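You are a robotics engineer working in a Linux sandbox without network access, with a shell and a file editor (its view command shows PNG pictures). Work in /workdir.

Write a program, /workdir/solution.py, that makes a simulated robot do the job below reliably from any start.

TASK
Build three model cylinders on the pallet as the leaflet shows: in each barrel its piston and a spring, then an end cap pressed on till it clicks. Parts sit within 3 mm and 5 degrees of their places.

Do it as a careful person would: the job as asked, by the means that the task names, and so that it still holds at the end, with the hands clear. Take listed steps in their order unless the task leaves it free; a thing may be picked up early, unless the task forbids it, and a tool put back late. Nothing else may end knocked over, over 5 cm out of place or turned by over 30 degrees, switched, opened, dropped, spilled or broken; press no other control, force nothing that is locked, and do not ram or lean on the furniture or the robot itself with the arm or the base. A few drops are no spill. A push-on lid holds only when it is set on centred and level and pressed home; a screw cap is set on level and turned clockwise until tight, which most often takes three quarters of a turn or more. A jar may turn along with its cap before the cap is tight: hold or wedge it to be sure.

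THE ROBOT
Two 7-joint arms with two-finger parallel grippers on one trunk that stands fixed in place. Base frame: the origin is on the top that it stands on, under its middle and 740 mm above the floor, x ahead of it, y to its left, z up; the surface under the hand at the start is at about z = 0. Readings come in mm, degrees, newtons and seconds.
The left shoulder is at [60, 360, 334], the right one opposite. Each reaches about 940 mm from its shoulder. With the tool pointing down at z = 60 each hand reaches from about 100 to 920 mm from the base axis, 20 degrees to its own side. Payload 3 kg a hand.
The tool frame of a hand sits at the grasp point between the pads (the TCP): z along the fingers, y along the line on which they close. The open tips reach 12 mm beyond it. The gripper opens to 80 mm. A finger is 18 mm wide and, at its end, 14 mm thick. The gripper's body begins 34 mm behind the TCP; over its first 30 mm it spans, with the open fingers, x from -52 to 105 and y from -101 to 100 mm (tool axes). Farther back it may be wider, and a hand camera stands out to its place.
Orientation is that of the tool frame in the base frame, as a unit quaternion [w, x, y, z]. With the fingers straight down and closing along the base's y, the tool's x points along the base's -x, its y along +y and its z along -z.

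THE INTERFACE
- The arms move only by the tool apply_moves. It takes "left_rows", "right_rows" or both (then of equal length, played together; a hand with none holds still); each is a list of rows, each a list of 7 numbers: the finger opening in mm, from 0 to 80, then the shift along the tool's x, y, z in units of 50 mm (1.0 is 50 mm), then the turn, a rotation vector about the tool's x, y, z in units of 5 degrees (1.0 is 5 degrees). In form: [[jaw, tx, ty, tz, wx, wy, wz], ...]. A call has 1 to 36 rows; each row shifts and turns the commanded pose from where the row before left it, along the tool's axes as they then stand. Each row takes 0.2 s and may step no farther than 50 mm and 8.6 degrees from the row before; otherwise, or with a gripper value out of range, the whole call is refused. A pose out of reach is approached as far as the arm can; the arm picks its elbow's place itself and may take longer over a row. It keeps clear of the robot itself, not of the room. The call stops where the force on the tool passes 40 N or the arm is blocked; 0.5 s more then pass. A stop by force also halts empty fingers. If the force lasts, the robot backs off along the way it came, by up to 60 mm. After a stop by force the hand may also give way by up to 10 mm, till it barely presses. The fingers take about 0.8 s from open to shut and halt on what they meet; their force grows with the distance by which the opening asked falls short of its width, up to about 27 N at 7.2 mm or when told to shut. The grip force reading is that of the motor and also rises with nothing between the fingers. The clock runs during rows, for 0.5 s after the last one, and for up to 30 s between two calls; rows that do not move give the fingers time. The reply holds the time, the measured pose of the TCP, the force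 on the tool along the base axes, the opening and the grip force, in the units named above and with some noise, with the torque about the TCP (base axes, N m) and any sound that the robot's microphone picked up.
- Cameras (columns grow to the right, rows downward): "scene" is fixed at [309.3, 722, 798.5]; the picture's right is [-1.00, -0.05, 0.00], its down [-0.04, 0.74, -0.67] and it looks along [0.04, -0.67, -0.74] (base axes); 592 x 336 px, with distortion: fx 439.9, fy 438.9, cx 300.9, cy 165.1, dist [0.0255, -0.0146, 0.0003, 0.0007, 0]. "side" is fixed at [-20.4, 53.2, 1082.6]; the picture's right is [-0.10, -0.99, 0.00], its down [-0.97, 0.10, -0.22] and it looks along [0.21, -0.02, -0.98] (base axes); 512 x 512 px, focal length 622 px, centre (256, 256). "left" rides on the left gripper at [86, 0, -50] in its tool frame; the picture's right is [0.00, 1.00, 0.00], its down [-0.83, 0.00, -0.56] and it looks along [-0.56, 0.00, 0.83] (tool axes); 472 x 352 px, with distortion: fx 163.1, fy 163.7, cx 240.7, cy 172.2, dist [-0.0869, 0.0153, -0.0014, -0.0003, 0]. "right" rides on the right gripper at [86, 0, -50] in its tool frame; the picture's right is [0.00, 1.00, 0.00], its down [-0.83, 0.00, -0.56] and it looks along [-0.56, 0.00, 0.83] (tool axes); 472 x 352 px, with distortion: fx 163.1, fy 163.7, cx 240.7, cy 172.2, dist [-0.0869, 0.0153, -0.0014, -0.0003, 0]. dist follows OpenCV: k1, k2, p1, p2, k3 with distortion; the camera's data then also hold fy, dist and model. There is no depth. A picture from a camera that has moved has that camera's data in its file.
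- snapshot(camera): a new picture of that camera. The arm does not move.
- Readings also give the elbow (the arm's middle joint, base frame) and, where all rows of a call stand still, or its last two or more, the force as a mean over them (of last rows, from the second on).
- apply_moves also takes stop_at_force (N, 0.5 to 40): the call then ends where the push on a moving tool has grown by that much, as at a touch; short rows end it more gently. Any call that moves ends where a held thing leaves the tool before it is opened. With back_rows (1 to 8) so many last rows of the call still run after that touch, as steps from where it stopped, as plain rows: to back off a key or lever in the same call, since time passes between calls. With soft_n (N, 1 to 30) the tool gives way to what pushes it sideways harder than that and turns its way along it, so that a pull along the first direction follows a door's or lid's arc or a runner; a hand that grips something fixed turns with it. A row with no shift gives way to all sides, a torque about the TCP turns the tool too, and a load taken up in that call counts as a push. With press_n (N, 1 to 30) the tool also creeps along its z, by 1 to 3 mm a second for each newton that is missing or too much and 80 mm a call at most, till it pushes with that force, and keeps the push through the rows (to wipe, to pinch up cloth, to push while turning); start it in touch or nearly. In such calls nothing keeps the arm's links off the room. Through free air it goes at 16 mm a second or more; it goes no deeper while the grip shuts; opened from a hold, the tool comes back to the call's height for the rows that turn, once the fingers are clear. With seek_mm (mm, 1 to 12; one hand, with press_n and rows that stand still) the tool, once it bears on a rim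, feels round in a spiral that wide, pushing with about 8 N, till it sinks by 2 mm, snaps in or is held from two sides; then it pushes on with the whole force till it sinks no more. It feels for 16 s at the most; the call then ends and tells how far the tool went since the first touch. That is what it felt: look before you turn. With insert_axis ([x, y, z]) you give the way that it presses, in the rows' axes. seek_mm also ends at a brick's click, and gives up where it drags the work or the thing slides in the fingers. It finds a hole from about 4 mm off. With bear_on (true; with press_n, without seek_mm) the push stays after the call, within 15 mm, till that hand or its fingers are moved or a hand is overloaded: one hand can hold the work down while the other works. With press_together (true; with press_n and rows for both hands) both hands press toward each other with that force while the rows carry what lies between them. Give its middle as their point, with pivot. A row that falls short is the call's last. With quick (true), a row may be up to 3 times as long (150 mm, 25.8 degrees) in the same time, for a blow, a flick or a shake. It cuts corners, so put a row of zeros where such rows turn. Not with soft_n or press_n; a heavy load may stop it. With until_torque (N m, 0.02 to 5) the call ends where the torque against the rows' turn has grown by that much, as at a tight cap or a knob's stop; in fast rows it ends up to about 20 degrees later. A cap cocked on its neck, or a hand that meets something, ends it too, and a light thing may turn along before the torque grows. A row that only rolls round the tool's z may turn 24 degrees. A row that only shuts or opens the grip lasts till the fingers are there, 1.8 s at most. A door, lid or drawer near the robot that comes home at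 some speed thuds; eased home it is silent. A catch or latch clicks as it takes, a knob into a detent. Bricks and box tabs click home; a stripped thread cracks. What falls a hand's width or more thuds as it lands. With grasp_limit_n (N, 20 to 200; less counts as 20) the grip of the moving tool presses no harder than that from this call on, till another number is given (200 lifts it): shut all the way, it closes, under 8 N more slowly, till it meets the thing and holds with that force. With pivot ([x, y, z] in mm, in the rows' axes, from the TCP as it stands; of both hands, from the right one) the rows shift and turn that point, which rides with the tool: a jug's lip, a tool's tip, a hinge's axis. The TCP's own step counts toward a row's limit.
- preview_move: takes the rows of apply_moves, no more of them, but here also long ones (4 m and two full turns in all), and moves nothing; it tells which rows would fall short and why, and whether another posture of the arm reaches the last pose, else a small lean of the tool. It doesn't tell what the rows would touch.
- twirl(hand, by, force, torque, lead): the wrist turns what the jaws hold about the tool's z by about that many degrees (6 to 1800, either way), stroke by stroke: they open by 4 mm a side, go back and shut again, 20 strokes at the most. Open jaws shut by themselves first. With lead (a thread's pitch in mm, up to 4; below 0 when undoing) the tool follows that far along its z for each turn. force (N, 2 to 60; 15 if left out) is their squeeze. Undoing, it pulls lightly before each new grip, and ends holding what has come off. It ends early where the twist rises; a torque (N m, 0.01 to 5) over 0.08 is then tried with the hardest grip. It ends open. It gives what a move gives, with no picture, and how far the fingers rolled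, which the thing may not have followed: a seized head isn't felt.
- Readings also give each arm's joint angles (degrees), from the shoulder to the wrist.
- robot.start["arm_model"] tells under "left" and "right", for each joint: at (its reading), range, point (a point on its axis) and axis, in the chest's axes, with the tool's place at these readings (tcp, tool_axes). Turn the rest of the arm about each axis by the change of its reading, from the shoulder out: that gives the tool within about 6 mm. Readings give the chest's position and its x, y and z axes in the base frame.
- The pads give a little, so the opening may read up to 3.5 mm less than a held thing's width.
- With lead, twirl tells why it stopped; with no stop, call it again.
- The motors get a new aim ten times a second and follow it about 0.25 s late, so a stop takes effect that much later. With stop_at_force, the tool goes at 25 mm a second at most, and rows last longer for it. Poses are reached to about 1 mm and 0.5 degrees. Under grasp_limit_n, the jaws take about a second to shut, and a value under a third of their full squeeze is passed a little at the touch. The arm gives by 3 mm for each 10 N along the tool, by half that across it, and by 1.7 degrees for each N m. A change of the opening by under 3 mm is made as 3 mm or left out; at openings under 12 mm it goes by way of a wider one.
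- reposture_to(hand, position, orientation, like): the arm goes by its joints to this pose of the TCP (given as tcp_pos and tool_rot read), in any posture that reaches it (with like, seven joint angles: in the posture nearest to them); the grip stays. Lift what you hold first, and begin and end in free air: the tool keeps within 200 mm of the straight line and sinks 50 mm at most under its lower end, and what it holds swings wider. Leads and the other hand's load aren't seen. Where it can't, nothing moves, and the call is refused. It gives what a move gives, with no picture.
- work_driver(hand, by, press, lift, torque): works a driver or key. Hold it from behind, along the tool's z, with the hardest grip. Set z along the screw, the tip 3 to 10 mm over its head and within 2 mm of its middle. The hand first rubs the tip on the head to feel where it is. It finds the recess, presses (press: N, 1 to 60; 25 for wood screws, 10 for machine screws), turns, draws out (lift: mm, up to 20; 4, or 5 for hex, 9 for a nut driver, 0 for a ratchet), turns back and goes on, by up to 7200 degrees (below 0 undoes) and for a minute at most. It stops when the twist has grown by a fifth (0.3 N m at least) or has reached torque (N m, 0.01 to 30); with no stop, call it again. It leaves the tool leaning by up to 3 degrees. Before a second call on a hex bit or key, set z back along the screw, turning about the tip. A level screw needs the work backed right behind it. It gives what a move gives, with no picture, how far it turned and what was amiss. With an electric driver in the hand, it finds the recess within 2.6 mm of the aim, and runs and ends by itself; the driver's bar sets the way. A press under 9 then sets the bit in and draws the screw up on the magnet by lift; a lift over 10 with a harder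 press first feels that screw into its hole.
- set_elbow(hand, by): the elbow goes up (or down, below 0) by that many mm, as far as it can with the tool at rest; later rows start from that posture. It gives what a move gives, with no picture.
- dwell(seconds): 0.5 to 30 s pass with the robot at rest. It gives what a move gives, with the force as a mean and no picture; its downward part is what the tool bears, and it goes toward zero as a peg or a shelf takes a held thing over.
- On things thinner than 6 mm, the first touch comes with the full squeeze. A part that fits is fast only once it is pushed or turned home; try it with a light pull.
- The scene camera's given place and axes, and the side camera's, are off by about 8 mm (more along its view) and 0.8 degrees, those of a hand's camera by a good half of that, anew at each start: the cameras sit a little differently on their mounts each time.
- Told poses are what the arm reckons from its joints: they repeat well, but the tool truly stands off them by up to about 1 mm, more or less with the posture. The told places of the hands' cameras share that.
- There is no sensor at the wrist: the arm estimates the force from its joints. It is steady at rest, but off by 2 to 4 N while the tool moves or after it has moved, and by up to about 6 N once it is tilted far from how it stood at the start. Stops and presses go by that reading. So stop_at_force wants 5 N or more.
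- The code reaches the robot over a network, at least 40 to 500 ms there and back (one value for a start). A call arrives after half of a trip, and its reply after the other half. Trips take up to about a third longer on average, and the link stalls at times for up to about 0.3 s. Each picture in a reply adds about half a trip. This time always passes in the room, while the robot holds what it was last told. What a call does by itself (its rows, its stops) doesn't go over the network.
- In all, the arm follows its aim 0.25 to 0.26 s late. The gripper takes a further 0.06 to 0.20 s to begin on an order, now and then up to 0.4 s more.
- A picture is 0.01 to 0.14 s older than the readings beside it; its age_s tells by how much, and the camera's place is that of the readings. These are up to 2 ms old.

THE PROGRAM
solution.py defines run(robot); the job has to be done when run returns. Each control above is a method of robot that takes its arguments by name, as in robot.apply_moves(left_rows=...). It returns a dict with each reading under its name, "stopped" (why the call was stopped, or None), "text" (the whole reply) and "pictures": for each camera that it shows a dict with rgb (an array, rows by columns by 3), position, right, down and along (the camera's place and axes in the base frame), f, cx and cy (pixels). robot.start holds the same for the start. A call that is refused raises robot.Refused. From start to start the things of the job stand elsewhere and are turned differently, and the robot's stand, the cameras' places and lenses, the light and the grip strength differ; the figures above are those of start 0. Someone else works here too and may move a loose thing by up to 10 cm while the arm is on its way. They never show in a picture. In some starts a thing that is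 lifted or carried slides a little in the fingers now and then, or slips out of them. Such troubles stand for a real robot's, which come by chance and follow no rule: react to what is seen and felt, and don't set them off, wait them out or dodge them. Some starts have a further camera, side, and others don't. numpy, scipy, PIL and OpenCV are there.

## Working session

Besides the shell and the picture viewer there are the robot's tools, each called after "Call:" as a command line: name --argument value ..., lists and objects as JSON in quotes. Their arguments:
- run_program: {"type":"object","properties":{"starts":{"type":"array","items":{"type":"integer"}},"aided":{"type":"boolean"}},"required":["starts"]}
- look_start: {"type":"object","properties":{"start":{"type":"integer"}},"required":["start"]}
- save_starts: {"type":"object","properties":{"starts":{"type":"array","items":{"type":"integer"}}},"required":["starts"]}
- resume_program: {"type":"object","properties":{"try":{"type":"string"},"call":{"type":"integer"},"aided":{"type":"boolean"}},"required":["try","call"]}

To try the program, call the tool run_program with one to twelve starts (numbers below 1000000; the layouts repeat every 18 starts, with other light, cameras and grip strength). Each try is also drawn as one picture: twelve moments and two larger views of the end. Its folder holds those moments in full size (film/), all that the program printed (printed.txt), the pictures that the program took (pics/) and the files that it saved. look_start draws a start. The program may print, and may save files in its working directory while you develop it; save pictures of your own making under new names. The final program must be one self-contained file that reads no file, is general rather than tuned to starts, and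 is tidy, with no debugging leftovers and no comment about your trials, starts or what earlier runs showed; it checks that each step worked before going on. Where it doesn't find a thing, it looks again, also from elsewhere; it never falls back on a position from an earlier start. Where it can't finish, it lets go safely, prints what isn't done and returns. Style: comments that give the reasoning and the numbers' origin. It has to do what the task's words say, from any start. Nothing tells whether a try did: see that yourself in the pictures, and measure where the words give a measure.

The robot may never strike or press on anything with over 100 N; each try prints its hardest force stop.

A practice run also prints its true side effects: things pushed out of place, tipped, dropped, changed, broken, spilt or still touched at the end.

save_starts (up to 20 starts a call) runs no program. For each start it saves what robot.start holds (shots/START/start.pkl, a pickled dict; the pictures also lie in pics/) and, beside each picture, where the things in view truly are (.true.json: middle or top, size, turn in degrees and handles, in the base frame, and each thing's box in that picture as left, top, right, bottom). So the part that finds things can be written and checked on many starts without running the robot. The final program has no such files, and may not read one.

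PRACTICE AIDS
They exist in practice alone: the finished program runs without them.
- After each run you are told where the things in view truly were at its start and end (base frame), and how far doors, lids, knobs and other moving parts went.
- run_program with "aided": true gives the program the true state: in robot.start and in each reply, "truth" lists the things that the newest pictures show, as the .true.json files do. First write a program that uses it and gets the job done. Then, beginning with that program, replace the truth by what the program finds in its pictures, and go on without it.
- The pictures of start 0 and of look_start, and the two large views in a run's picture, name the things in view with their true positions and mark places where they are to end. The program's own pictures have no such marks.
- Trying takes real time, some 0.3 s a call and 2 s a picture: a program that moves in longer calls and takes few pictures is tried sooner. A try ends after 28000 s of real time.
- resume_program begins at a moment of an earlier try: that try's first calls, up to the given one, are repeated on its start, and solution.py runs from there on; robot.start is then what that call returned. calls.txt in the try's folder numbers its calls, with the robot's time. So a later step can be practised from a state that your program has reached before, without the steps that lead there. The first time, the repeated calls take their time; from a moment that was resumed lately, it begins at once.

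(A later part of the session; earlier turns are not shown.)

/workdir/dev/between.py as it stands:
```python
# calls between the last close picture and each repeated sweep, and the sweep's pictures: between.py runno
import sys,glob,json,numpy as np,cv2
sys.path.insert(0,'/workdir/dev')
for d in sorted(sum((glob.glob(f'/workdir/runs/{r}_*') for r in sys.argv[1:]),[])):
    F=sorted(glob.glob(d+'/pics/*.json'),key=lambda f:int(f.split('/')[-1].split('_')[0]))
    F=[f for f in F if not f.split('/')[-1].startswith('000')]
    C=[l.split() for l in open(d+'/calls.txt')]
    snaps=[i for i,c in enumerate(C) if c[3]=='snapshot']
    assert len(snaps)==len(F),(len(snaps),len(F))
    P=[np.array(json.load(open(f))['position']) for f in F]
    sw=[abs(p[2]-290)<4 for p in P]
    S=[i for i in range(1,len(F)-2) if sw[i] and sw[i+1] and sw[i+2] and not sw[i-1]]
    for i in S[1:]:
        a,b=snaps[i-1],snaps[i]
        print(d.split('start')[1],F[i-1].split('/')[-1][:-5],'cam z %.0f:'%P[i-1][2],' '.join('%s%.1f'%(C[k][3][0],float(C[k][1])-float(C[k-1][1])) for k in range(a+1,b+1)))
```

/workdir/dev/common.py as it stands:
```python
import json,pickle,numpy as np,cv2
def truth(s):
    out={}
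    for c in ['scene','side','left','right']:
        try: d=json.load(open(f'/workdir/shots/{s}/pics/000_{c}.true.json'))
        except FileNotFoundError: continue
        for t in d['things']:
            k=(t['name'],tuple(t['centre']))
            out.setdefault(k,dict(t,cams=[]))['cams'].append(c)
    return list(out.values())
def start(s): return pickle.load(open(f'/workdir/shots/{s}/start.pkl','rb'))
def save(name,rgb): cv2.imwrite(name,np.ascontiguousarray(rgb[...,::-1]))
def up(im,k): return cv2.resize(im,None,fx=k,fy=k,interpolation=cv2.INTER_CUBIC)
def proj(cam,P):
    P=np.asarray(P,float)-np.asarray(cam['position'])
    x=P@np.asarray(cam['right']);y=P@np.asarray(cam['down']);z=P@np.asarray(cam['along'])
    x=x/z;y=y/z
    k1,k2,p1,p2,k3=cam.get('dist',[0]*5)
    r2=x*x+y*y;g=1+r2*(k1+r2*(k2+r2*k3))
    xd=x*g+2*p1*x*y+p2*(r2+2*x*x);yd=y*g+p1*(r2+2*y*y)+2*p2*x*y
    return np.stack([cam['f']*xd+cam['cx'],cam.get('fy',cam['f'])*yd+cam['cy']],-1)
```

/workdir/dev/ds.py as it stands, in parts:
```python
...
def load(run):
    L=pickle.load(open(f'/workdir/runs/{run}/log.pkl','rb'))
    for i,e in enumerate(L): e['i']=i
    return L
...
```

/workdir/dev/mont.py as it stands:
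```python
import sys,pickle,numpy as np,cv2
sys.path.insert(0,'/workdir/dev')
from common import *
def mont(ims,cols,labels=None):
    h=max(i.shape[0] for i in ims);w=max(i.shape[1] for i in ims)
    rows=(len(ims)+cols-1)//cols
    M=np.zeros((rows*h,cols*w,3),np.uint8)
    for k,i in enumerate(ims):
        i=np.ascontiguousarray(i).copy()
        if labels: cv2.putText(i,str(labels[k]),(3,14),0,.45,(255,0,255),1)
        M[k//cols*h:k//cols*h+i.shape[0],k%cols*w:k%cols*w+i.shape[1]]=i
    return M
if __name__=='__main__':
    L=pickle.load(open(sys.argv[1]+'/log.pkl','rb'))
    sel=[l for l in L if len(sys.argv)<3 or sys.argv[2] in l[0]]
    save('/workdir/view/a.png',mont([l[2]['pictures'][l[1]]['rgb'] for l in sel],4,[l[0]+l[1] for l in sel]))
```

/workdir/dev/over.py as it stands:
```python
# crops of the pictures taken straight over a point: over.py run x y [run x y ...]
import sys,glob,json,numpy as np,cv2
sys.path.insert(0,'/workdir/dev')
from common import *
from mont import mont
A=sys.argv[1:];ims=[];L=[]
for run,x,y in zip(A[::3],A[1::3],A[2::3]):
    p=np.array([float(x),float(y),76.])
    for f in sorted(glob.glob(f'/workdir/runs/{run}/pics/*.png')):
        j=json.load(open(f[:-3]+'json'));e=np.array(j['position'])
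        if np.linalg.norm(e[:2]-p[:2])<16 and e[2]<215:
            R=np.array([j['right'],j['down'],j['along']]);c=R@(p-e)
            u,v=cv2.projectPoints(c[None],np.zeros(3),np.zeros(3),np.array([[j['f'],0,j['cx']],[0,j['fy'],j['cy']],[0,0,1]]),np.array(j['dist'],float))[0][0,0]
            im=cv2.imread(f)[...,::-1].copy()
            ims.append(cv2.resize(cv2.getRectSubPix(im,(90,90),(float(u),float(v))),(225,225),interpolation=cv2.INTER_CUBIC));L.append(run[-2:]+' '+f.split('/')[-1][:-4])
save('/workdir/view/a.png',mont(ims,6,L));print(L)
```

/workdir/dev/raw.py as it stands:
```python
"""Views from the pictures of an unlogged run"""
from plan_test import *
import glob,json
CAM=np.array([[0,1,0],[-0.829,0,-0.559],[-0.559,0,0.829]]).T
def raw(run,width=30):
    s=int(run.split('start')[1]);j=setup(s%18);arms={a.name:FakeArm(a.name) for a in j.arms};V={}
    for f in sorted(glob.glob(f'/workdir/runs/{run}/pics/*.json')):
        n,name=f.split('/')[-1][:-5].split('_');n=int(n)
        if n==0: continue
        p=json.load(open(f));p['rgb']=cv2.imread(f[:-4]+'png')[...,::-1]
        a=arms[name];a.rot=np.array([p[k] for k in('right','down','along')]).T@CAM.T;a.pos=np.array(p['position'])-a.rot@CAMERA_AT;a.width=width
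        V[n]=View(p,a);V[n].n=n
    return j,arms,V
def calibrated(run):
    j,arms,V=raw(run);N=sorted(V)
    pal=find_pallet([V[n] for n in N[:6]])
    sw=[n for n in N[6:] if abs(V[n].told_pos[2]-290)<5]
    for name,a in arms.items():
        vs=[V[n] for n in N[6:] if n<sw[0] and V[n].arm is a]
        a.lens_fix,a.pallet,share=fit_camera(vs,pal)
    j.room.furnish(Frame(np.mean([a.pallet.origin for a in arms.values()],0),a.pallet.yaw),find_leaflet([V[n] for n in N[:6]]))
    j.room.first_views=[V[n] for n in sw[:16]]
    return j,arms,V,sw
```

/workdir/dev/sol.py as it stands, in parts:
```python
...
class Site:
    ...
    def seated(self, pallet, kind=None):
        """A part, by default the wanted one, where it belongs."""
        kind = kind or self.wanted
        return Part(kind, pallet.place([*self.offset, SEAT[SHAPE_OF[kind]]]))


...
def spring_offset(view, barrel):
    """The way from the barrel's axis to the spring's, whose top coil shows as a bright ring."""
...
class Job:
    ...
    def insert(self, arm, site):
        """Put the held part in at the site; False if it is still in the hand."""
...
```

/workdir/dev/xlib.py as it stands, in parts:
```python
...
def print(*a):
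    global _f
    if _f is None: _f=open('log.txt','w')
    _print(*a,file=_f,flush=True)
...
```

```bash
cd /workdir && cat > dev/seq.py <<'E'
# close pictures around given numbers: seq.py run n [run n ...]
import sys,glob,json,numpy as np,cv2
sys.path.insert(0,'/workdir/dev')
from common import *
from mont import mont
A=sys.argv[1:];ims=[];L=[]
for run,n in zip(A[::2],A[1::2]):
    F=sorted(glob.glob(f'/workdir/runs/{run}/pics/*.json'),key=lambda f:int(f.split('/')[-1].split('_')[0]))
    F=[f for f in F if int(f.split('/')[-1].split('_')[0])>=int(n) and abs(json.load(open(f))['position'][2]-290)>4][:4]
    for f in F:
        p=json.load(open(f))['position'];ims.append(up(cv2.imread(f[:-4]+'png')[...,::-1].copy(),0.7));L.append(run[-3:]+' '+f.split('/')[-1][:-5]+' %.0f %.0f %.0f'%tuple(p))
save('/workdir/view/a.png',mont(ims,4,L));print(L)
E
python3 dev/seq.py 040_start102 387 041_start116 282 041_start117 187 041_start121 302
```

```text
['102 387_right 332 57 69', '102 453_left 306 119 168', '102 456_left 358 139 149', '102 459_left 351 103 179', '116 282_left 186 -77 78', '116 351_right 161 -115 177', '116 355_right 216 -121 157', '116 358_right 202 -88 187', '117 187_right 256 -119 78', '117 253_left 241 -0 176', '117 256_left 296 8 156', '117 259_left 281 -26 186', '121 302_right 283 -437 101', '121 368_left 380 -99 177', '121 372_left 433 -86 155', '121 375_left 380 -155 156']
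```

View /workdir/view/a.png

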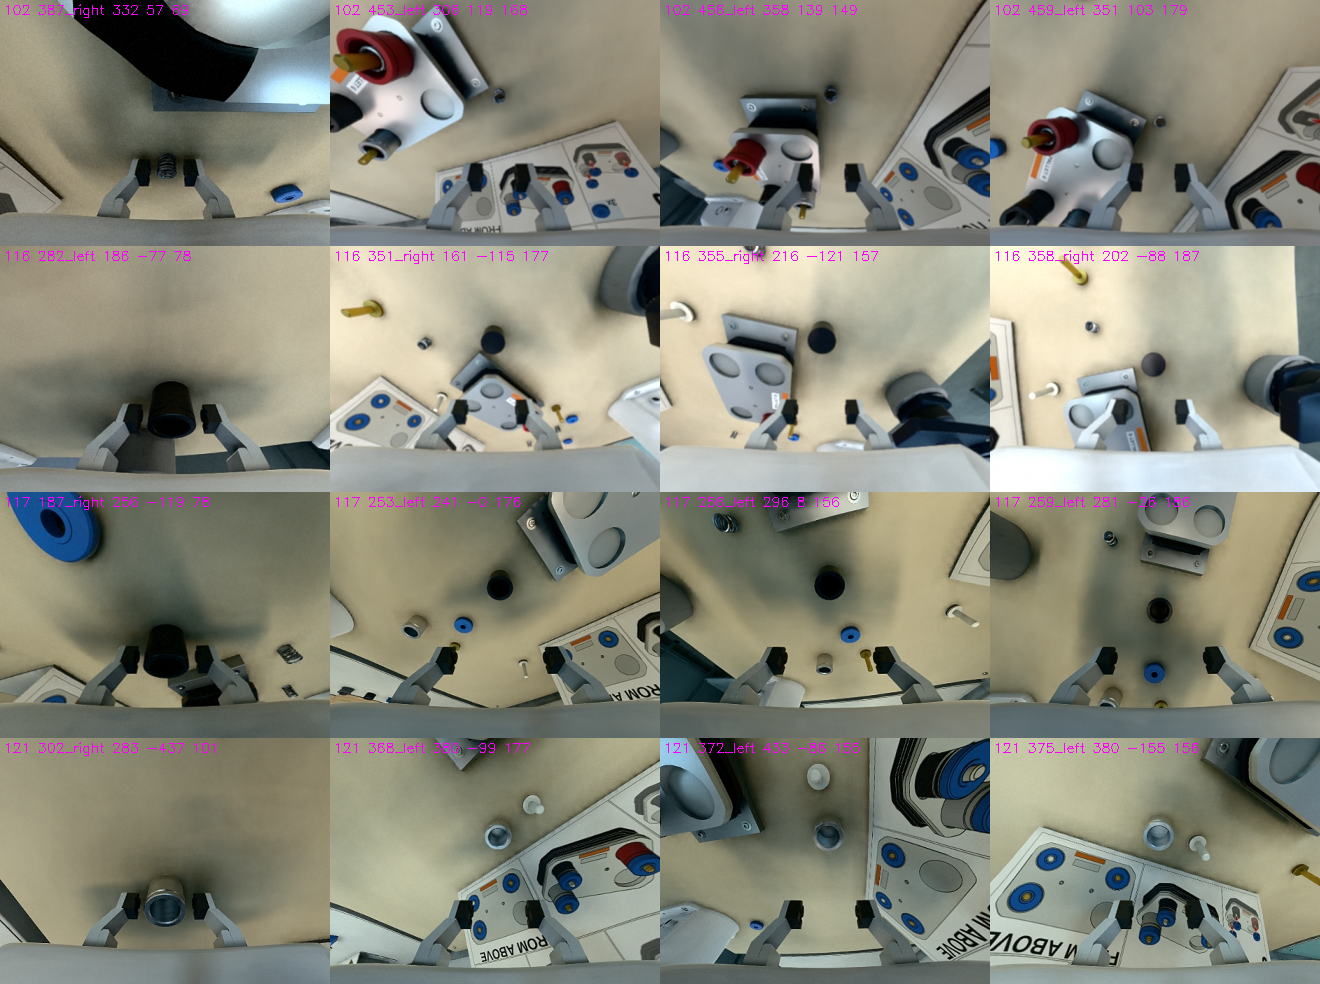

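Call:
run_program --starts '[123,124,125,126,127,128,129,130,131,132,133,134]'

```text
start 123: the program ran to its end; ended at 753 s after 519 calls; force stops 0; side effects: none; picture: runs/042_start123/film.png
truly, at the start (base frame, mm): red cylinder barrel middle [192.0, 231.0, 16.0], turned 47.0 degrees; brass rod piston middle [148.0, 5.0, 22.0], turned 60.0 degrees; return spring middle [207.0, 99.0, 9.0], turned 114.0 degrees; black cylinder barrel middle [184.0, -256.0, 16.0], turned 127.0 degrees; nylon rod piston middle [382.0, -171.0, 22.0], turned 127.0 degrees; return spring middle [219.0, 425.0, 9.0], turned -168.0 degrees; silver cylinder barrel middle [345.0, -240.0, 16.0], turned 177.0 degrees; brass rod piston middle [235.0, -183.0, 22.0], turned 160.0 degrees; return spring middle [349.0, -331.0, 9.0], turned 126.0 degrees; cylinder end cap middle [212.0, 159.0, 6.0], turned -4.0 degrees; cylinder end cap middle [383.0, 398.0, 6.0], turned -85.0 degrees; cylinder end cap middle [280.0, -452.0, 6.0], turned 178.0 degrees; leaflet middle [588.0, -62.0, 133.0], turned -87.0 degrees; build pallet middle [290.0, -20.0, 30.0], turned -90.0 degrees
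truly, at the end (base frame, mm): red cylinder barrel middle [261.0, 33.0, 63.0], turned -8.0 degrees; brass rod piston middle [320.0, -74.0, 73.0], turned -59.0 degrees; return spring middle [261.0, -73.0, 68.0], turned -168.0 degrees; black cylinder barrel middle [262.0, -73.0, 63.0], turned -139.0 degrees; nylon rod piston middle [262.0, -73.0, 73.0], turned 112.0 degrees; return spring middle [320.0, -73.0, 68.0], turned 32.0 degrees; silver cylinder barrel middle [320.0, -74.0, 63.0], turned -177.0 degrees; brass rod piston middle [261.0, 34.0, 73.0], turned 176.0 degrees; return spring middle [261.0, 34.0, 68.0], turned 131.0 degrees; cylinder end cap middle [261.0, 33.0, 83.0], turned -20.0 degrees; cylinder end cap middle [262.0, -73.0, 83.0], turned -113.0 degrees; cylinder end cap middle [320.0, -74.0, 83.0], turned -134.0 degrees

start 124: the program ran to its end; ended at 1707 s after 1246 calls; force stops 0; side effects: none; picture: runs/042_start124/film.png
truly, at the start (base frame, mm): red cylinder barrel middle [348.0, 151.0, 16.0], turned 147.0 degrees; brass rod piston middle [181.0, 36.0, 22.0], turned -141.0 degrees; return spring middle [419.0, 210.0, 9.0], turned -53.0 degrees; black cylinder barrel middle [398.0, -153.0, 16.0], turned -47.0 degrees; nylon rod piston middle [415.0, -82.0, 22.0], turned 13.0 degrees; return spring middle [359.0, 211.0, 9.0], turned -36.0 degrees; silver cylinder barrel middle [275.0, -331.0, 16.0], turned -52.0 degrees; brass rod piston middle [200.0, -139.0, 22.0], turned -98.0 degrees; return spring middle [384.0, -381.0, 9.0], turned -44.0 degrees; cylinder end cap middle [151.0, 215.0, 6.0], turned 11.0 degrees; cylinder end cap middle [300.0, 329.0, 6.0], turned -70.0 degrees; cylinder end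 cap middle [329.0, -231.0, 6.0], turned 96.0 degrees; leaflet middle [553.0, -150.0, 133.0], turned -91.0 degrees; build pallet middle [290.0, -20.0, 30.0], turned -90.0 degrees
truly, at the end (base frame, mm): red cylinder barrel middle [262.0, 32.0, 63.0], turned 153.0 degrees; brass rod piston middle [320.0, -73.0, 73.0], turned 71.0 degrees; return spring middle [262.0, 32.0, 68.0], turned -76.0 degrees; black cylinder barrel middle [261.0, -73.0, 63.0], turned -7.0 degrees; nylon rod piston middle [262.0, -74.0, 73.0], turned -13.0 degrees; return spring middle [263.0, -74.0, 68.0], turned -67.0 degrees; silver cylinder barrel middle [319.0, -73.0, 63.0], turned -51.0 degrees; brass rod piston middle [262.0, 32.0, 73.0], turned -43.0 degrees; return spring middle [320.0, -73.0, 68.0], turned -3.0 degrees; cylinder end cap middle [261.0, -73.0, 83.0], turned -70.0 degrees; cylinder end cap middle [262.0, 32.0, 83.0], turned -77.0 degrees; cylinder end cap middle [319.0, -73.0, 83.0], turned 104.0 degrees

start 125: the program ran to its end; ended at 624 s after 519 calls; force stops 0; side effects: none; picture: runs/042_start125/film.png
truly, at the start (base frame, mm): red cylinder barrel middle [389.0, 212.0, 16.0], turned -82.0 degrees; brass rod piston middle [443.0, 225.0, 22.0], turned 9.0 degrees; return spring middle [453.0, 291.0, 9.0], turned -174.0 degrees; black cylinder barrel middle [298.0, -91.0, 16.0], turned -174.0 degrees; nylon rod piston middle [405.0, -181.0, 22.0], turned 110.0 degrees; return spring middle [337.0, 382.0, 9.0], turned 57.0 degrees; silver cylinder barrel middle [359.0, -27.0, 16.0], turned 32.0 degrees; brass rod piston middle [306.0, -151.0, 22.0], turned 54.0 degrees; return spring middle [206.0, 90.0, 9.0], turned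 36.0 degrees; cylinder end cap middle [468.0, 450.0, 6.0], turned 42.0 degrees; cylinder end cap middle [283.0, 553.0, 6.0], turned -177.0 degrees; cylinder end cap middle [397.0, -117.0, 6.0], turned 44.0 degrees; leaflet middle [589.0, 160.0, 133.0], turned -89.0 degrees
truly, at the end (base frame, mm): red cylinder barrel middle [261.0, 183.0, 63.0], turned -47.0 degrees; brass rod piston middle [261.0, 183.0, 73.0], turned 34.0 degrees; return spring middle [261.0, 76.0, 68.0], turned 142.0 degrees; black cylinder barrel middle [262.0, 76.0, 63.0], turned -170.0 degrees; nylon rod piston middle [261.0, 76.0, 73.0], turned 135.0 degrees; return spring middle [261.0, 183.0, 68.0], turned 53.0 degrees; silver cylinder barrel middle [319.0, 77.0, 63.0], turned 8.0 degrees; brass rod piston middle [320.0, 76.0, 73.0], turned 64.0 degrees; return spring middle [319.0, 76.0, 68.0], turned -127.0 degrees; cylinder end cap middle [262.0, 76.0, 83.0], turned 21.0 degrees; cylinder end cap middle [319.0, 77.0, 83.0], turned 124.0 degrees; cylinder end cap middle [261.0, 183.0, 83.0], turned 60.0 degrees
truly, parts that move: brown spares box inner wall turns from 90 (shut) to 0 (open) degrees: -0 at the start, -0 to -0 on the way, -0 at the end; brown spares box wall top turns from 90 (shut) to 0 (open) degrees: -0 at the start, -0 to -0 on the way, -0 at the end

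start 126: the program ran to its end; ended at 1190 s after 943 calls; force stops 0; side effects: none; picture: runs/042_start126/film.png
truly, at the start (base frame, mm): red cylinder barrel middle [352.0, 194.0, 16.0], turned -28.0 degrees; brass rod piston middle [152.0, 79.0, 22.0], turned -88.0 degrees; return spring middle [456.0, -8.0, 9.0], turned -105.0 degrees; black cylinder barrel middle [287.0, -225.0, 16.0], turned 101.0 degrees; nylon rod piston middle [233.0, -152.0, 22.0], turned 80.0 degrees; return spring middle [272.0, 263.0, 9.0], turned 6.0 degrees; silver cylinder barrel middle [130.0, -97.0, 16.0], turned 4.0 degrees; brass rod piston middle [147.0, -180.0, 22.0], turned 136.0 degrees; return spring middle [415.0, -90.0, 9.0], turned -43.0 degrees; cylinder end cap middle [423.0, 274.0, 6.0], turned -162.0 degrees; cylinder end cap middle [352.0, 331.0, 6.0], turned 85.0 degrees; cylinder end cap middle [411.0, -269.0, 6.0], turned -165.0 degrees; leaflet middle [593.0, 108.0, 133.0], turned -93.0 degrees; build pallet middle [290.0, 30.0, 30.0], turned -90.0 degrees
truly, at the end (base frame, mm): red cylinder barrel middle [261.0, 84.0, 63.0], turned -23.0 degrees; brass rod piston middle [321.0, -22.0, 73.0], turned 145.0 degrees; black cylinder barrel middle [261.0, -22.0, 63.0], turned 105.0 degrees; nylon rod piston middle [261.0, -22.0, 73.0], turned 85.0 degrees; return spring middle [262.0, -23.0, 68.0], turned 42.0 degrees; silver cylinder barrel middle [320.0, -22.0, 63.0], turned 51.0 degrees; cylinder end cap middle [261.0, -22.0, 83.0], turned 167.0 degrees; cylinder end cap middle [320.0, -22.0, 83.0], turned 75.0 degrees; cylinder end cap middle [261.0, 84.0, 83.0], turned -130.0 degrees

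start 127: the program ran to its end; ended at 940 s after 864 calls; force stops 0; side effects: none; picture: runs/042_start127/film.png
truly, at the start (base frame, mm): red cylinder barrel middle [267.0, 322.0, 16.0], turned 79.0 degrees; brass rod piston middle [140.0, 212.0, 22.0], turned 147.0 degrees; return spring middle [373.0, 343.0, 9.0], turned -103.0 degrees; black cylinder barrel middle [90.0, -179.0, 16.0], turned -128.0 degrees; nylon rod piston middle [163.0, -48.0, 22.0], turned -31.0 degrees; return spring middle [276.0, 505.0, 9.0], turned -55.0 degrees; silver cylinder barrel middle [148.0, -111.0, 16.0], turned 3.0 degrees; brass rod piston middle [342.0, -117.0, 22.0], turned 173.0 degrees; return spring middle [172.0, -269.0, 9.0], turned -148.0 degrees; cylinder end cap middle [377.0, 153.0, 6.0], turned 65.0 degrees; cylinder end cap middle [295.0, 438.0, 6.0], turned -4.0 degrees; cylinder end cap middle [104.0, -48.0, 6.0], turned 171.0 degrees; leaflet middle [560.0, 45.0, 133.0], turned -92.0 degrees
truly, at the end (base frame, mm): red cylinder barrel middle [212.0, 133.0, 63.0], turned 74.0 degrees; brass rod piston middle [269.0, 27.0, 73.0], turned 91.0 degrees; return spring middle [211.0, 132.0, 68.0], turned -112.0 degrees; black cylinder barrel middle [211.0, 26.0, 63.0], turned -43.0 degrees; nylon rod piston middle [210.0, 26.0, 73.0], turned 63.0 degrees; return spring middle [209.0, 26.0, 68.0], turned -122.0 degrees; silver cylinder barrel middle [270.0, 27.0, 63.0], turned 30.0 degrees; brass rod piston middle [212.0, 133.0, 73.0], turned -173.0 degrees; return spring middle [268.0, 27.0, 68.0], turned -42.0 degrees; cylinder end cap middle [212.0, 133.0, 83.0], turned 60.0 degrees; cylinder end cap middle [211.0, 26.0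, 83.0], turned -39.0 degrees; cylinder end cap middle [270.0, 27.0, 83.0], turned -168.0 degrees
truly, parts that move: brown spares box inner wall turns from 90 (shut) to 0 (open) degrees: -0 at the start, -0 to -0 on the way, -0 at the end

start 128: the program ran to its end; ended at 1104 s after 816 calls; force stops 0; side effects: none; picture: runs/042_start128/film.png
truly, at the start (base frame, mm): red cylinder barrel middle [423.0, 102.0, 16.0], turned 68.0 degrees; brass rod piston middle [364.0, 264.0, 22.0], turned 39.0 degrees; return spring middle [286.0, 177.0, 9.0], turned 81.0 degrees; black cylinder barrel middle [321.0, -223.0, 16.0], turned -10.0 degrees; nylon rod piston middle [143.0, -246.0, 22.0], turned -101.0 degrees; return spring middle [234.0, 295.0, 9.0], turned -6.0 degrees; silver cylinder barrel middle [254.0, -251.0, 16.0], turned 66.0 degrees; brass rod piston middle [381.0, -122.0, 22.0], turned -153.0 degrees; return spring middle [468.0, -185.0, 9.0], turned -54.0 degrees; cylinder end cap middle [140.0, 196.0, 6.0], turned 149.0 degrees; cylinder end cap middle [174.0, 377.0, 6.0], turned 77.0 degrees; cylinder end cap middle [271.0, -126.0, 6.0], turned -140.0 degrees; leaflet middle [602.0, 86.0, 133.0], turned -102.0 degrees; build pallet middle [290.0, 30.0, 30.0], turned -90.0 degrees
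truly, at the end (base frame, mm): red cylinder barrel middle [262.0, 83.0, 63.0], turned 83.0 degrees; brass rod piston middle [319.0, -24.0, 73.0], turned 29.0 degrees; return spring middle [320.0, -23.0, 68.0], turned -7.0 degrees; black cylinder barrel middle [261.0, -23.0, 63.0], turned -26.0 degrees; nylon rod piston middle [261.0, -24.0, 73.0], turned 76.0 degrees; return spring middle [262.0, -23.0, 68.0], turned -80.0 degrees; silver cylinder barrel middle [319.0, -24.0, 63.0], turned 71.0 degrees; brass rod piston middle [261.0, 82.0, 73.0], turned -168.0 degrees; return spring middle [261.0, 82.0, 68.0], turned -38.0 degrees; cylinder end cap middle [261.0, -23.0, 83.0], turned -89.0 degrees; cylinder end cap middle [319.0, -24.0, 83.0], turned 74.0 degrees; cylinder end cap middle [262.0, 83.0, 83.0], turned 55.0 degrees

start 129: the program ran to its end; ended at 821 s after 607 calls; force stops 0; side effects: none; picture: runs/042_start129/film.png
truly, at the start (base frame, mm): red cylinder barrel middle [303.0, 184.0, 16.0], turned 4.0 degrees; brass rod piston middle [417.0, -13.0, 22.0], turned -179.0 degrees; return spring middle [303.0, 312.0, 9.0], turned -119.0 degrees; black cylinder barrel middle [395.0, -85.0, 16.0], turned 126.0 degrees; nylon rod piston middle [94.0, 50.0, 22.0], turned 42.0 degrees; return spring middle [295.0, 263.0, 9.0], turned 49.0 degrees; silver cylinder barrel middle [269.0, -202.0, 16.0], turned 134.0 degrees; brass rod piston middle [300.0, -140.0, 22.0], turned -51.0 degrees; return spring middle [500.0, -227.0, 9.0], turned -124.0 degrees; cylinder end cap middle [422.0, 203.0, 6.0], turned -79.0 degrees; cylinder end cap middle [463.0, 352.0, 6.0], turned -74.0 degrees; cylinder end cap middle [362.0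, -274.0, 6.0], turned -72.0 degrees; leaflet middle [598.0, 93.0, 133.0], turned -85.0 degrees
truly, at the end (base frame, mm): red cylinder barrel middle [262.0, 83.0, 63.0], turned -22.0 degrees; brass rod piston middle [261.0, 83.0, 73.0], turned 166.0 degrees; return spring middle [319.0, -22.0, 68.0], turned -112.0 degrees; black cylinder barrel middle [261.0, -24.0, 63.0], turned 171.0 degrees; nylon rod piston middle [261.0, -23.0, 73.0], turned 14.0 degrees; return spring middle [261.0, -24.0, 68.0], turned 37.0 degrees; silver cylinder barrel middle [319.0, -23.0, 63.0], turned 149.0 degrees; brass rod piston middle [319.0, -23.0, 73.0], turned -56.0 degrees; return spring middle [261.0, 83.0, 68.0], turned -127.0 degrees; cylinder end cap middle [262.0, 83.0, 83.0], turned -104.0 degrees; cylinder end cap middle [261.0, -24.0, 83.0], turned -93.0 degrees; cylinder end cap middle [319.0, -23.0, 83.0], turned -52.0 degrees

start 130: the program ran to its end; ended at 824 s after 666 calls; force stops 0; side effects: none; picture: runs/042_start130/film.png
truly, at the start (base frame, mm): red cylinder barrel middle [268.0, 186.0, 16.0], turned -2.0 degrees; brass rod piston middle [414.0, 223.0, 22.0], turned -113.0 degrees; return spring middle [211.0, 151.0, 9.0], turned -17.0 degrees; black cylinder barrel middle [365.0, -239.0, 16.0], turned 98.0 degrees; nylon rod piston middle [198.0, -257.0, 22.0], turned -67.0 degrees; return spring middle [208.0, 318.0, 9.0], turned -68.0 degrees; silver cylinder barrel middle [436.0, -274.0, 16.0], turned 70.0 degrees; brass rod piston middle [313.0, -190.0, 22.0], turned 6.0 degrees; return spring middle [369.0, -146.0, 9.0], turned 89.0 degrees; cylinder end cap middle [404.0, 111.0, 6.0], turned 25.0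 degrees; cylinder end cap middle [249.0, 478.0, 6.0], turned -117.0 degrees; cylinder end cap middle [412.0, -34.0, 6.0], turned -112.0 degrees; leaflet middle [573.0, 51.0, 133.0], turned -92.0 degrees; build pallet middle [290.0, 30.0, 30.0], turned -90.0 degrees
truly, at the end (base frame, mm): red cylinder barrel middle [261.0, 82.0, 63.0], turned -3.0 degrees; brass rod piston middle [261.0, 82.0, 73.0], turned -148.0 degrees; return spring middle [262.0, -23.0, 68.0], turned -70.0 degrees; black cylinder barrel middle [261.0, -24.0, 63.0], turned 95.0 degrees; nylon rod piston middle [262.0, -24.0, 73.0], turned 20.0 degrees; return spring middle [320.0, -22.0, 68.0], turned -172.0 degrees; silver cylinder barrel middle [319.0, -23.0, 63.0], turned 90.0 degrees; brass rod piston middle [319.0, -23.0, 73.0], turned 12.0 degrees; return spring middle [261.0, 82.0, 68.0], turned 84.0 degrees; cylinder end cap middle [261.0, 82.0, 83.0], turned 39.0 degrees; cylinder end cap middle [319.0, -23.0, 83.0], turned -165.0 degrees; cylinder end cap middle [261.0, -24.0, 83.0], turned -87.0 degrees

start 131: the program ran to its end; ended at 1161 s after 999 calls; force stops 0; side effects: none; picture: runs/042_start131/film.png
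truly, at the start (base frame, mm): red cylinder barrel middle [170.0, 167.0, 16.0], turned 34.0 degrees; brass rod piston middle [77.0, 58.0, 22.0], turned -12.0 degrees; return spring middle [344.0, 178.0, 9.0], turned -25.0 degrees; black cylinder barrel middle [464.0, -262.0, 16.0], turned 6.0 degrees; nylon rod piston middle [393.0, -82.0, 22.0], turned -118.0 degrees; return spring middle [282.0, 252.0, 9.0], turned -138.0 degrees; silver cylinder barrel middle [168.0, -111.0, 16.0], turned 5.0 degrees; brass rod piston middle [209.0, -223.0, 22.0], turned -125.0 degrees; return spring middle [161.0, -203.0, 9.0], turned 69.0 degrees; cylinder end cap middle [201.0, 289.0, 6.0], turned 160.0 degrees; cylinder end cap middle [405.0, 382.0, 6.0], turned 69.0 degrees; cylinder end cap middle [375.0, -178.0, 6.0], turned -120.0 degrees; leaflet middle [550.0, 11.0, 133.0], turned -90.0 degrees; build pallet middle [290.0, 30.0, 30.0], turned -90.0 degrees
truly, at the end (base frame, mm): red cylinder barrel middle [260.0, 84.0, 63.0], turned -1.0 degrees; brass rod piston middle [260.0, 84.0, 73.0], turned -52.0 degrees; return spring middle [318.0, -23.0, 68.0], turned -97.0 degrees; black cylinder barrel middle [262.0, -24.0, 63.0], turned 7.0 degrees; nylon rod piston middle [262.0, -23.0, 73.0], turned 127.0 degrees; return spring middle [261.0, -24.0, 68.0], turned -144.0 degrees; silver cylinder barrel middle [319.0, -23.0, 63.0], turned 37.0 degrees; brass rod piston middle [319.0, -23.0, 73.0], turned 1.0 degrees; return spring middle [260.0, 84.0, 68.0], turned 127.0 degrees; cylinder end cap middle [319.0, -23.0, 83.0], turned 42.0 degrees; cylinder end cap middle [262.0, -24.0, 83.0], turned 42.0 degrees; cylinder end cap middle [260.0, 84.0, 83.0], turned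 -135.0 degrees

start 132: the program ran to its end; ended at 717 s after 539 calls; force stops 0; side effects: none; picture: runs/042_start132/film.png
truly, at the start (base frame, mm): red cylinder barrel middle [92.0, 159.0, 16.0], turned -40.0 degrees; brass rod piston middle [349.0, 236.0, 22.0], turned 142.0 degrees; return spring middle [362.0, 92.0, 9.0], turned -61.0 degrees; black cylinder barrel middle [129.0, -106.0, 16.0], turned 43.0 degrees; nylon rod piston middle [316.0, -152.0, 22.0], turned 12.0 degrees; return spring middle [289.0, 296.0, 9.0], turned -51.0 degrees; silver cylinder barrel middle [346.0, 1.0, 16.0], turned -149.0 degrees; brass rod piston middle [40.0, -166.0, 22.0], turned -153.0 degrees; return spring middle [235.0, -206.0, 9.0], turned 165.0 degrees; cylinder end cap middle [352.0, 156.0, 6.0], turned 23.0 degrees; cylinder end cap middle [405.0, 322.0, 6.0], turned 25.0 degrees; cylinder end cap middle [354.0, -245.0, 6.0], turned 70.0 degrees; leaflet middle [542.0, 34.0, 133.0], turned -82.0 degrees
truly, at the end (base frame, mm): red cylinder barrel middle [211.0, 34.0, 63.0], turned -56.0 degrees; brass rod piston middle [269.0, -73.0, 73.0], turned 132.0 degrees; return spring middle [269.0, -73.0, 68.0], turned -97.0 degrees; black cylinder barrel middle [210.0, -74.0, 63.0], turned -3.0 degrees; nylon rod piston middle [210.0, -74.0, 73.0], turned -13.0 degrees; return spring middle [211.0, 33.0, 68.0], turned -58.0 degrees; silver cylinder barrel middle [269.0, -73.0, 63.0], turned 175.0 degrees; brass rod piston middle [211.0, 34.0, 73.0], turned -138.0 degrees; return spring middle [211.0, -73.0, 68.0], turned 167.0 degrees; cylinder end cap middle [211.0, 34.0, 83.0], turned -25.0 degrees; cylinder end cap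 middle [210.0, -74.0, 83.0], turned 6.0 degrees; cylinder end cap middle [269.0, -73.0, 83.0], turned 78.0 degrees

start 133: the program ran to its end; ended at 848 s after 610 calls; force stops 0; side effects: none; picture: runs/042_start133/film.png
truly, at the start (base frame, mm): red cylinder barrel middle [409.0, 241.0, 16.0], turned 136.0 degrees; brass rod piston middle [262.0, 223.0, 22.0], turned -61.0 degrees; return spring middle [326.0, 181.0, 9.0], turned 93.0 degrees; black cylinder barrel middle [249.0, -335.0, 16.0], turned 57.0 degrees; nylon rod piston middle [254.0, -264.0, 22.0], turned 116.0 degrees; return spring middle [330.0, 319.0, 9.0], turned 10.0 degrees; silver cylinder barrel middle [186.0, -45.0, 16.0], turned 91.0 degrees; brass rod piston middle [196.0, -112.0, 22.0], turned -116.0 degrees; return spring middle [288.0, -167.0, 9.0], turned -169.0 degrees; cylinder end cap middle [216.0, 298.0, 6.0], turned 137.0 degrees; cylinder end cap middle [211.0, 371.0, 6.0], turned -70.0 degrees; cylinder end cap middle [399.0, -290.0, 6.0], turned -29.0 degrees; leaflet middle [606.0, -28.0, 133.0], turned -75.0 degrees; build pallet middle [290.0, 30.0, 30.0], turned -90.0 degrees
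truly, at the end (base frame, mm): red cylinder barrel middle [261.0, 82.0, 63.0], turned 101.0 degrees; brass rod piston middle [320.0, -23.0, 73.0], turned -80.0 degrees; return spring middle [320.0, -24.0, 68.0], turned 33.0 degrees; black cylinder barrel middle [261.0, -24.0, 63.0], turned 53.0 degrees; nylon rod piston middle [261.0, -24.0, 73.0], turned 121.0 degrees; return spring middle [261.0, -23.0, 68.0], turned 39.0 degrees; silver cylinder barrel middle [320.0, -24.0, 63.0], turned 36.0 degrees; brass rod piston middle [261.0, 82.0, 73.0], turned -91.0 degrees; return spring middle [260.0, 82.0, 68.0], turned -173.0 degrees; cylinder end cap middle [261.0, -24.0, 83.0], turned 16.0 degrees; cylinder end cap middle [320.0, -24.0, 83.0], turned 124.0 degrees; cylinder end cap middle [261.0, 82.0, 83.0], turned 0.0 degrees

start 134: the program ran to its end; ended at 882 s after 552 calls; force stops 0; side effects: none; picture: runs/042_start134/film.png
truly, at the start (base frame, mm): red cylinder barrel middle [346.0, 238.0, 16.0], turned 64.0 degrees; brass rod piston middle [231.0, 182.0, 22.0], turned -11.0 degrees; return spring middle [283.0, 290.0, 9.0], turned 75.0 degrees; black cylinder barrel middle [169.0, -110.0, 16.0], turned 80.0 degrees; nylon rod piston middle [400.0, -63.0, 22.0], turned 19.0 degrees; return spring middle [419.0, 319.0, 9.0], turned -178.0 degrees; silver cylinder barrel middle [284.0, -323.0, 16.0], turned -93.0 degrees; brass rod piston middle [299.0, -239.0, 22.0], turned -139.0 degrees; return spring middle [294.0, -152.0, 9.0], turned -34.0 degrees; cylinder end cap middle [223.0, 270.0, 6.0], turned -73.0 degrees; cylinder end cap middle [307.0, 428.0, 6.0], turned -150.0 degrees; cylinder end cap middle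 [358.0, -346.0, 6.0], turned -132.0 degrees; leaflet middle [593.0, -20.0, 133.0], turned -105.0 degrees
truly, at the end (base frame, mm): red cylinder barrel middle [261.0, 82.0, 63.0], turned 60.0 degrees; brass rod piston middle [318.0, -23.0, 73.0], turned -42.0 degrees; return spring middle [262.0, 82.0, 68.0], turned 69.0 degrees; black cylinder barrel middle [261.0, -23.0, 63.0], turned 115.0 degrees; nylon rod piston middle [260.0, -23.0, 73.0], turned 34.0 degrees; return spring middle [260.0, -23.0, 68.0], turned 136.0 degrees; silver cylinder barrel middle [319.0, -23.0, 63.0], turned -88.0 degrees; brass rod piston middle [261.0, 82.0, 73.0], turned -133.0 degrees; return spring middle [319.0, -24.0, 68.0], turned -32.0 degrees; cylinder end cap middle [261.0, -23.0, 83.0], turned -155.0 degrees; cylinder end cap middle [319.0, -23.0, 83.0], turned 165.0 degrees; cylinder end cap middle [261.0, 82.0, 83.0], turned -125.0 degrees
```

```bash
cd /workdir; tail -n 5 runs/042_*/printed.txt | grep -v '^$' | grep -v '==>'; python3 dev/over.py 042_start126 261 83 042_start126 319 -23; cp view/a.png view/b.png; python3 dev/between.py 042
```

```text
['26 165_right', '26 177_right', '26 257_left', '26 268_left', '26 639_right', '26 648_right', '26 717_right', '26 727_right', '26 731_right', '26 746_right', '26 227_left', '26 241_left', '26 606_left', '26 619_left', '26 692_right', '26 701_right', '26 834_right', '26 907_left', '26 967_left', '26 980_left', '26 984_left', '26 998_left']
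124 235_left cam z 77: a1.6 a1.6 a1.2 p0.2 a5.8 p0.2 a2.3 s0.1
124 524_left cam z 93: a1.3 a1.2 a1.0 p0.2 a4.4 p0.2 a3.0 s0.2
124 637_right cam z 78: a1.9 a1.3 a1.5 p0.2 a6.2 p0.2 a3.0 s0.2
124 901_left cam z 116: a1.2 a1.2 p2.8 p0.4 a1.3 a0.8 p0.2 a3.8 p0.2 a3.1 s0.1
126 311_right cam z 93: a1.3 a1.2 a1.1 p0.2 a4.6 p0.2 a3.0 s0.2
126 834_right cam z 201: p0.3 a1.1 a0.8 p0.2 a3.9 p0.1 a3.0 s0.2
127 459_right cam z 67: a1.0 a1.2 a1.4 p0.2 a5.9 p0.1 a3.0 s0.0
127 610_left cam z 216: p0.1 a4.6 s0.0
128 463_right cam z 66: a2.1 a1.4 p0.4 p0.3 a2.1 a0.9 p0.3 a5.2 p0.2 a3.1 s0.3
128 572_right cam z 66: a1.5 a1.4 p0.3 p0.3 a2.3 a0.9 p0.3 a5.1 p0.3 a3.1 s0.2
129 348_right cam z 88: a1.6 p0.3 a3.3 s0.3
130 155_right cam z 104: a1.4 p0.1 a5.2 s0.1
131 242_left cam z 163: p0.3 a6.3 s0.1
131 447_right cam z 93: a1.2 a1.2 p0.1 p0.2 a1.2 a0.8 p0.1 a3.7 p0.1 a3.0 s0.0
131 771_right cam z 69: a1.0 a1.2 p0.2 p0.1 a2.0 a0.8 p0.1 a4.4 p0.1 a2.9 s0.1
133 338_right cam z 68: a1.4 a1.3 p0.4 p0.3 a2.0 a1.0 p0.4 a5.3 p0.4 a2.5 s0.3
```

View /workdir/view/b.png

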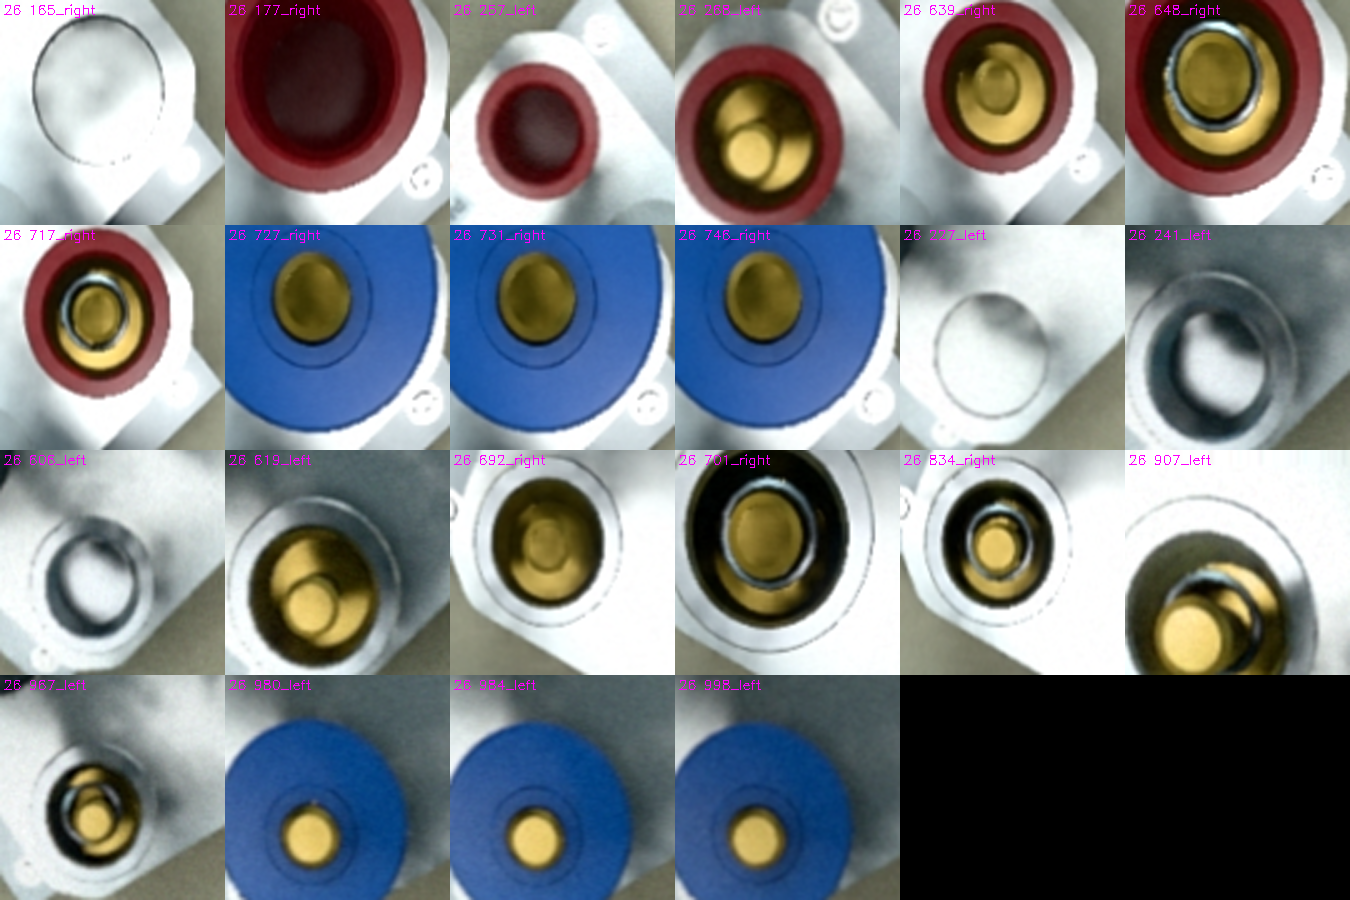

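```bash
cd /workdir && python3 dev/seq.py 042_start124 235 042_start124 524 042_start124 637 042_start126 311 042_start127 459; sed -n 175,237p src/30_arm.py
cat > dev/t_126.py <<'E'
import sys
sys.path.insert(0,'/workdir/dev')
from raw import *
np.set_printoptions(suppress=True,precision=1)
j,arms,V,sw=calibrated('042_start126')
for k,ns in ((0,(648,717)),(2,(701,834,967))):
    s=j.room.sites[k]
    for n in ns:
        v=V[n];b=s.seated(v.arm.pallet)
        print(s.kinds[0],n,'spring from barrel',spring_offset(v,b)[:2])
E
cd dev && python3 t_126.py
```

```text
['124 235_left 219 -264 77', '124 305_right 221 -358 187', '124 308_right 221 -350 197', '124 326_right 220 -358 236', '124 524_left 105 80 93', '124 588_right 127 -41 170', '124 591_right 183 -40 148', '124 594_right 164 -9 180', '124 637_right 232 -33 78', '124 699_left 111 -20 169', '124 702_left 168 -23 150', '124 705_left 145 -53 180', '126 311_right 66 78 93', '126 374_left 402 242 165', '126 378_left 403 206 146', '126 381_left 400 242 215', '127 459_right 318 277 67', '127 522_left 313 344 168', '127 525_left 350 388 148', '127 528_left 360 350 179']
        for shift in shifts:
            count = max(1, int(np.ceil(np.linalg.norm(shift) / step)))
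            move = self.rot.T @ shift / count / 50
            rows += [[self.jaw, *map(float, move), 0.0, 0.0, 0.0]] * count
        return self.play(rows, **options)

    def open_to(self, width):
        self.jaw = float(width)
        self.slide([np.zeros(3)], 1)

    def line_up(self, goal, lift=6):
        """Bring the TCP within 0.3 mm of the upright line through `goal`.

        Joint friction swallows small steps, and leaves an error that depends
        on the way the arm last went. So each correction is made on a short
        way up, and ends going down, as the insertion will.
        """
        for _ in range(4):
            miss = goal - self.pos
            if np.linalg.norm(miss[:2]) < 0.3:
                return
            if not self.slide([miss + lift * UP, -lift * UP, np.zeros(3)], 6, stop_at_force=FIRM):
                raise Hindered

    def grips(self, shape):
        """The pads give, so a held part reads up to 3.5 mm under its width."""
        return -4.5 < self.read("grip_width") - shape.width < 1.5

    @property
    def is_empty(self):
        """Whether the fingers have shut on nothing. The thinnest grip reads 6.5 mm."""
        return self.read("grip_width") < 4

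    @property
    def holds_askew(self):
        """Whether the held part points along the closing line, more or less."""
        return abs(self.held.axis[1]) > 0.3

    @property
    def upright_pitch(self):
        """The pitch at which the held part stands upright."""
        return np.degrees(np.arctan2(self.held.axis[0], -self.held.axis[2]))

    def carried(self):
        """The held part in the base frame."""
        return self.held.moved(self.rot, self.pos)

    def take(self, part):
        """Note the part, given in the base frame, as being in the hand."""
        self.held = part.moved(self.rot.T, -self.rot.T @ self.pos)
        if not self.holds_askew:
            # The pads turn it square to their closing line.
            self.held.axis = unit(self.held.axis * [1, 0, 1])

    def placing(self, foot, yaw, pitch):
        """The pose that puts the held part's foot at the given point."""
        pose = Pose(foot, yaw, pitch)
        return pose.shifted(-pose.rot @ self.held.foot)

    def look(self):
        picture = self.robot.snapshot(camera=self.name)["pictures"][self.name]
        return View(picture, self)

red barrel 648 spring from barrel [-0.2 -1.5]
red barrel 717 spring from barrel [-0.5 -1.2]
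silver barrel 701 spring from barrel [-1.  -0.2]
silver barrel 834 spring from barrel [-1.  -0.2]
silver barrel 967 spring from barrel [-1.  0.]
```

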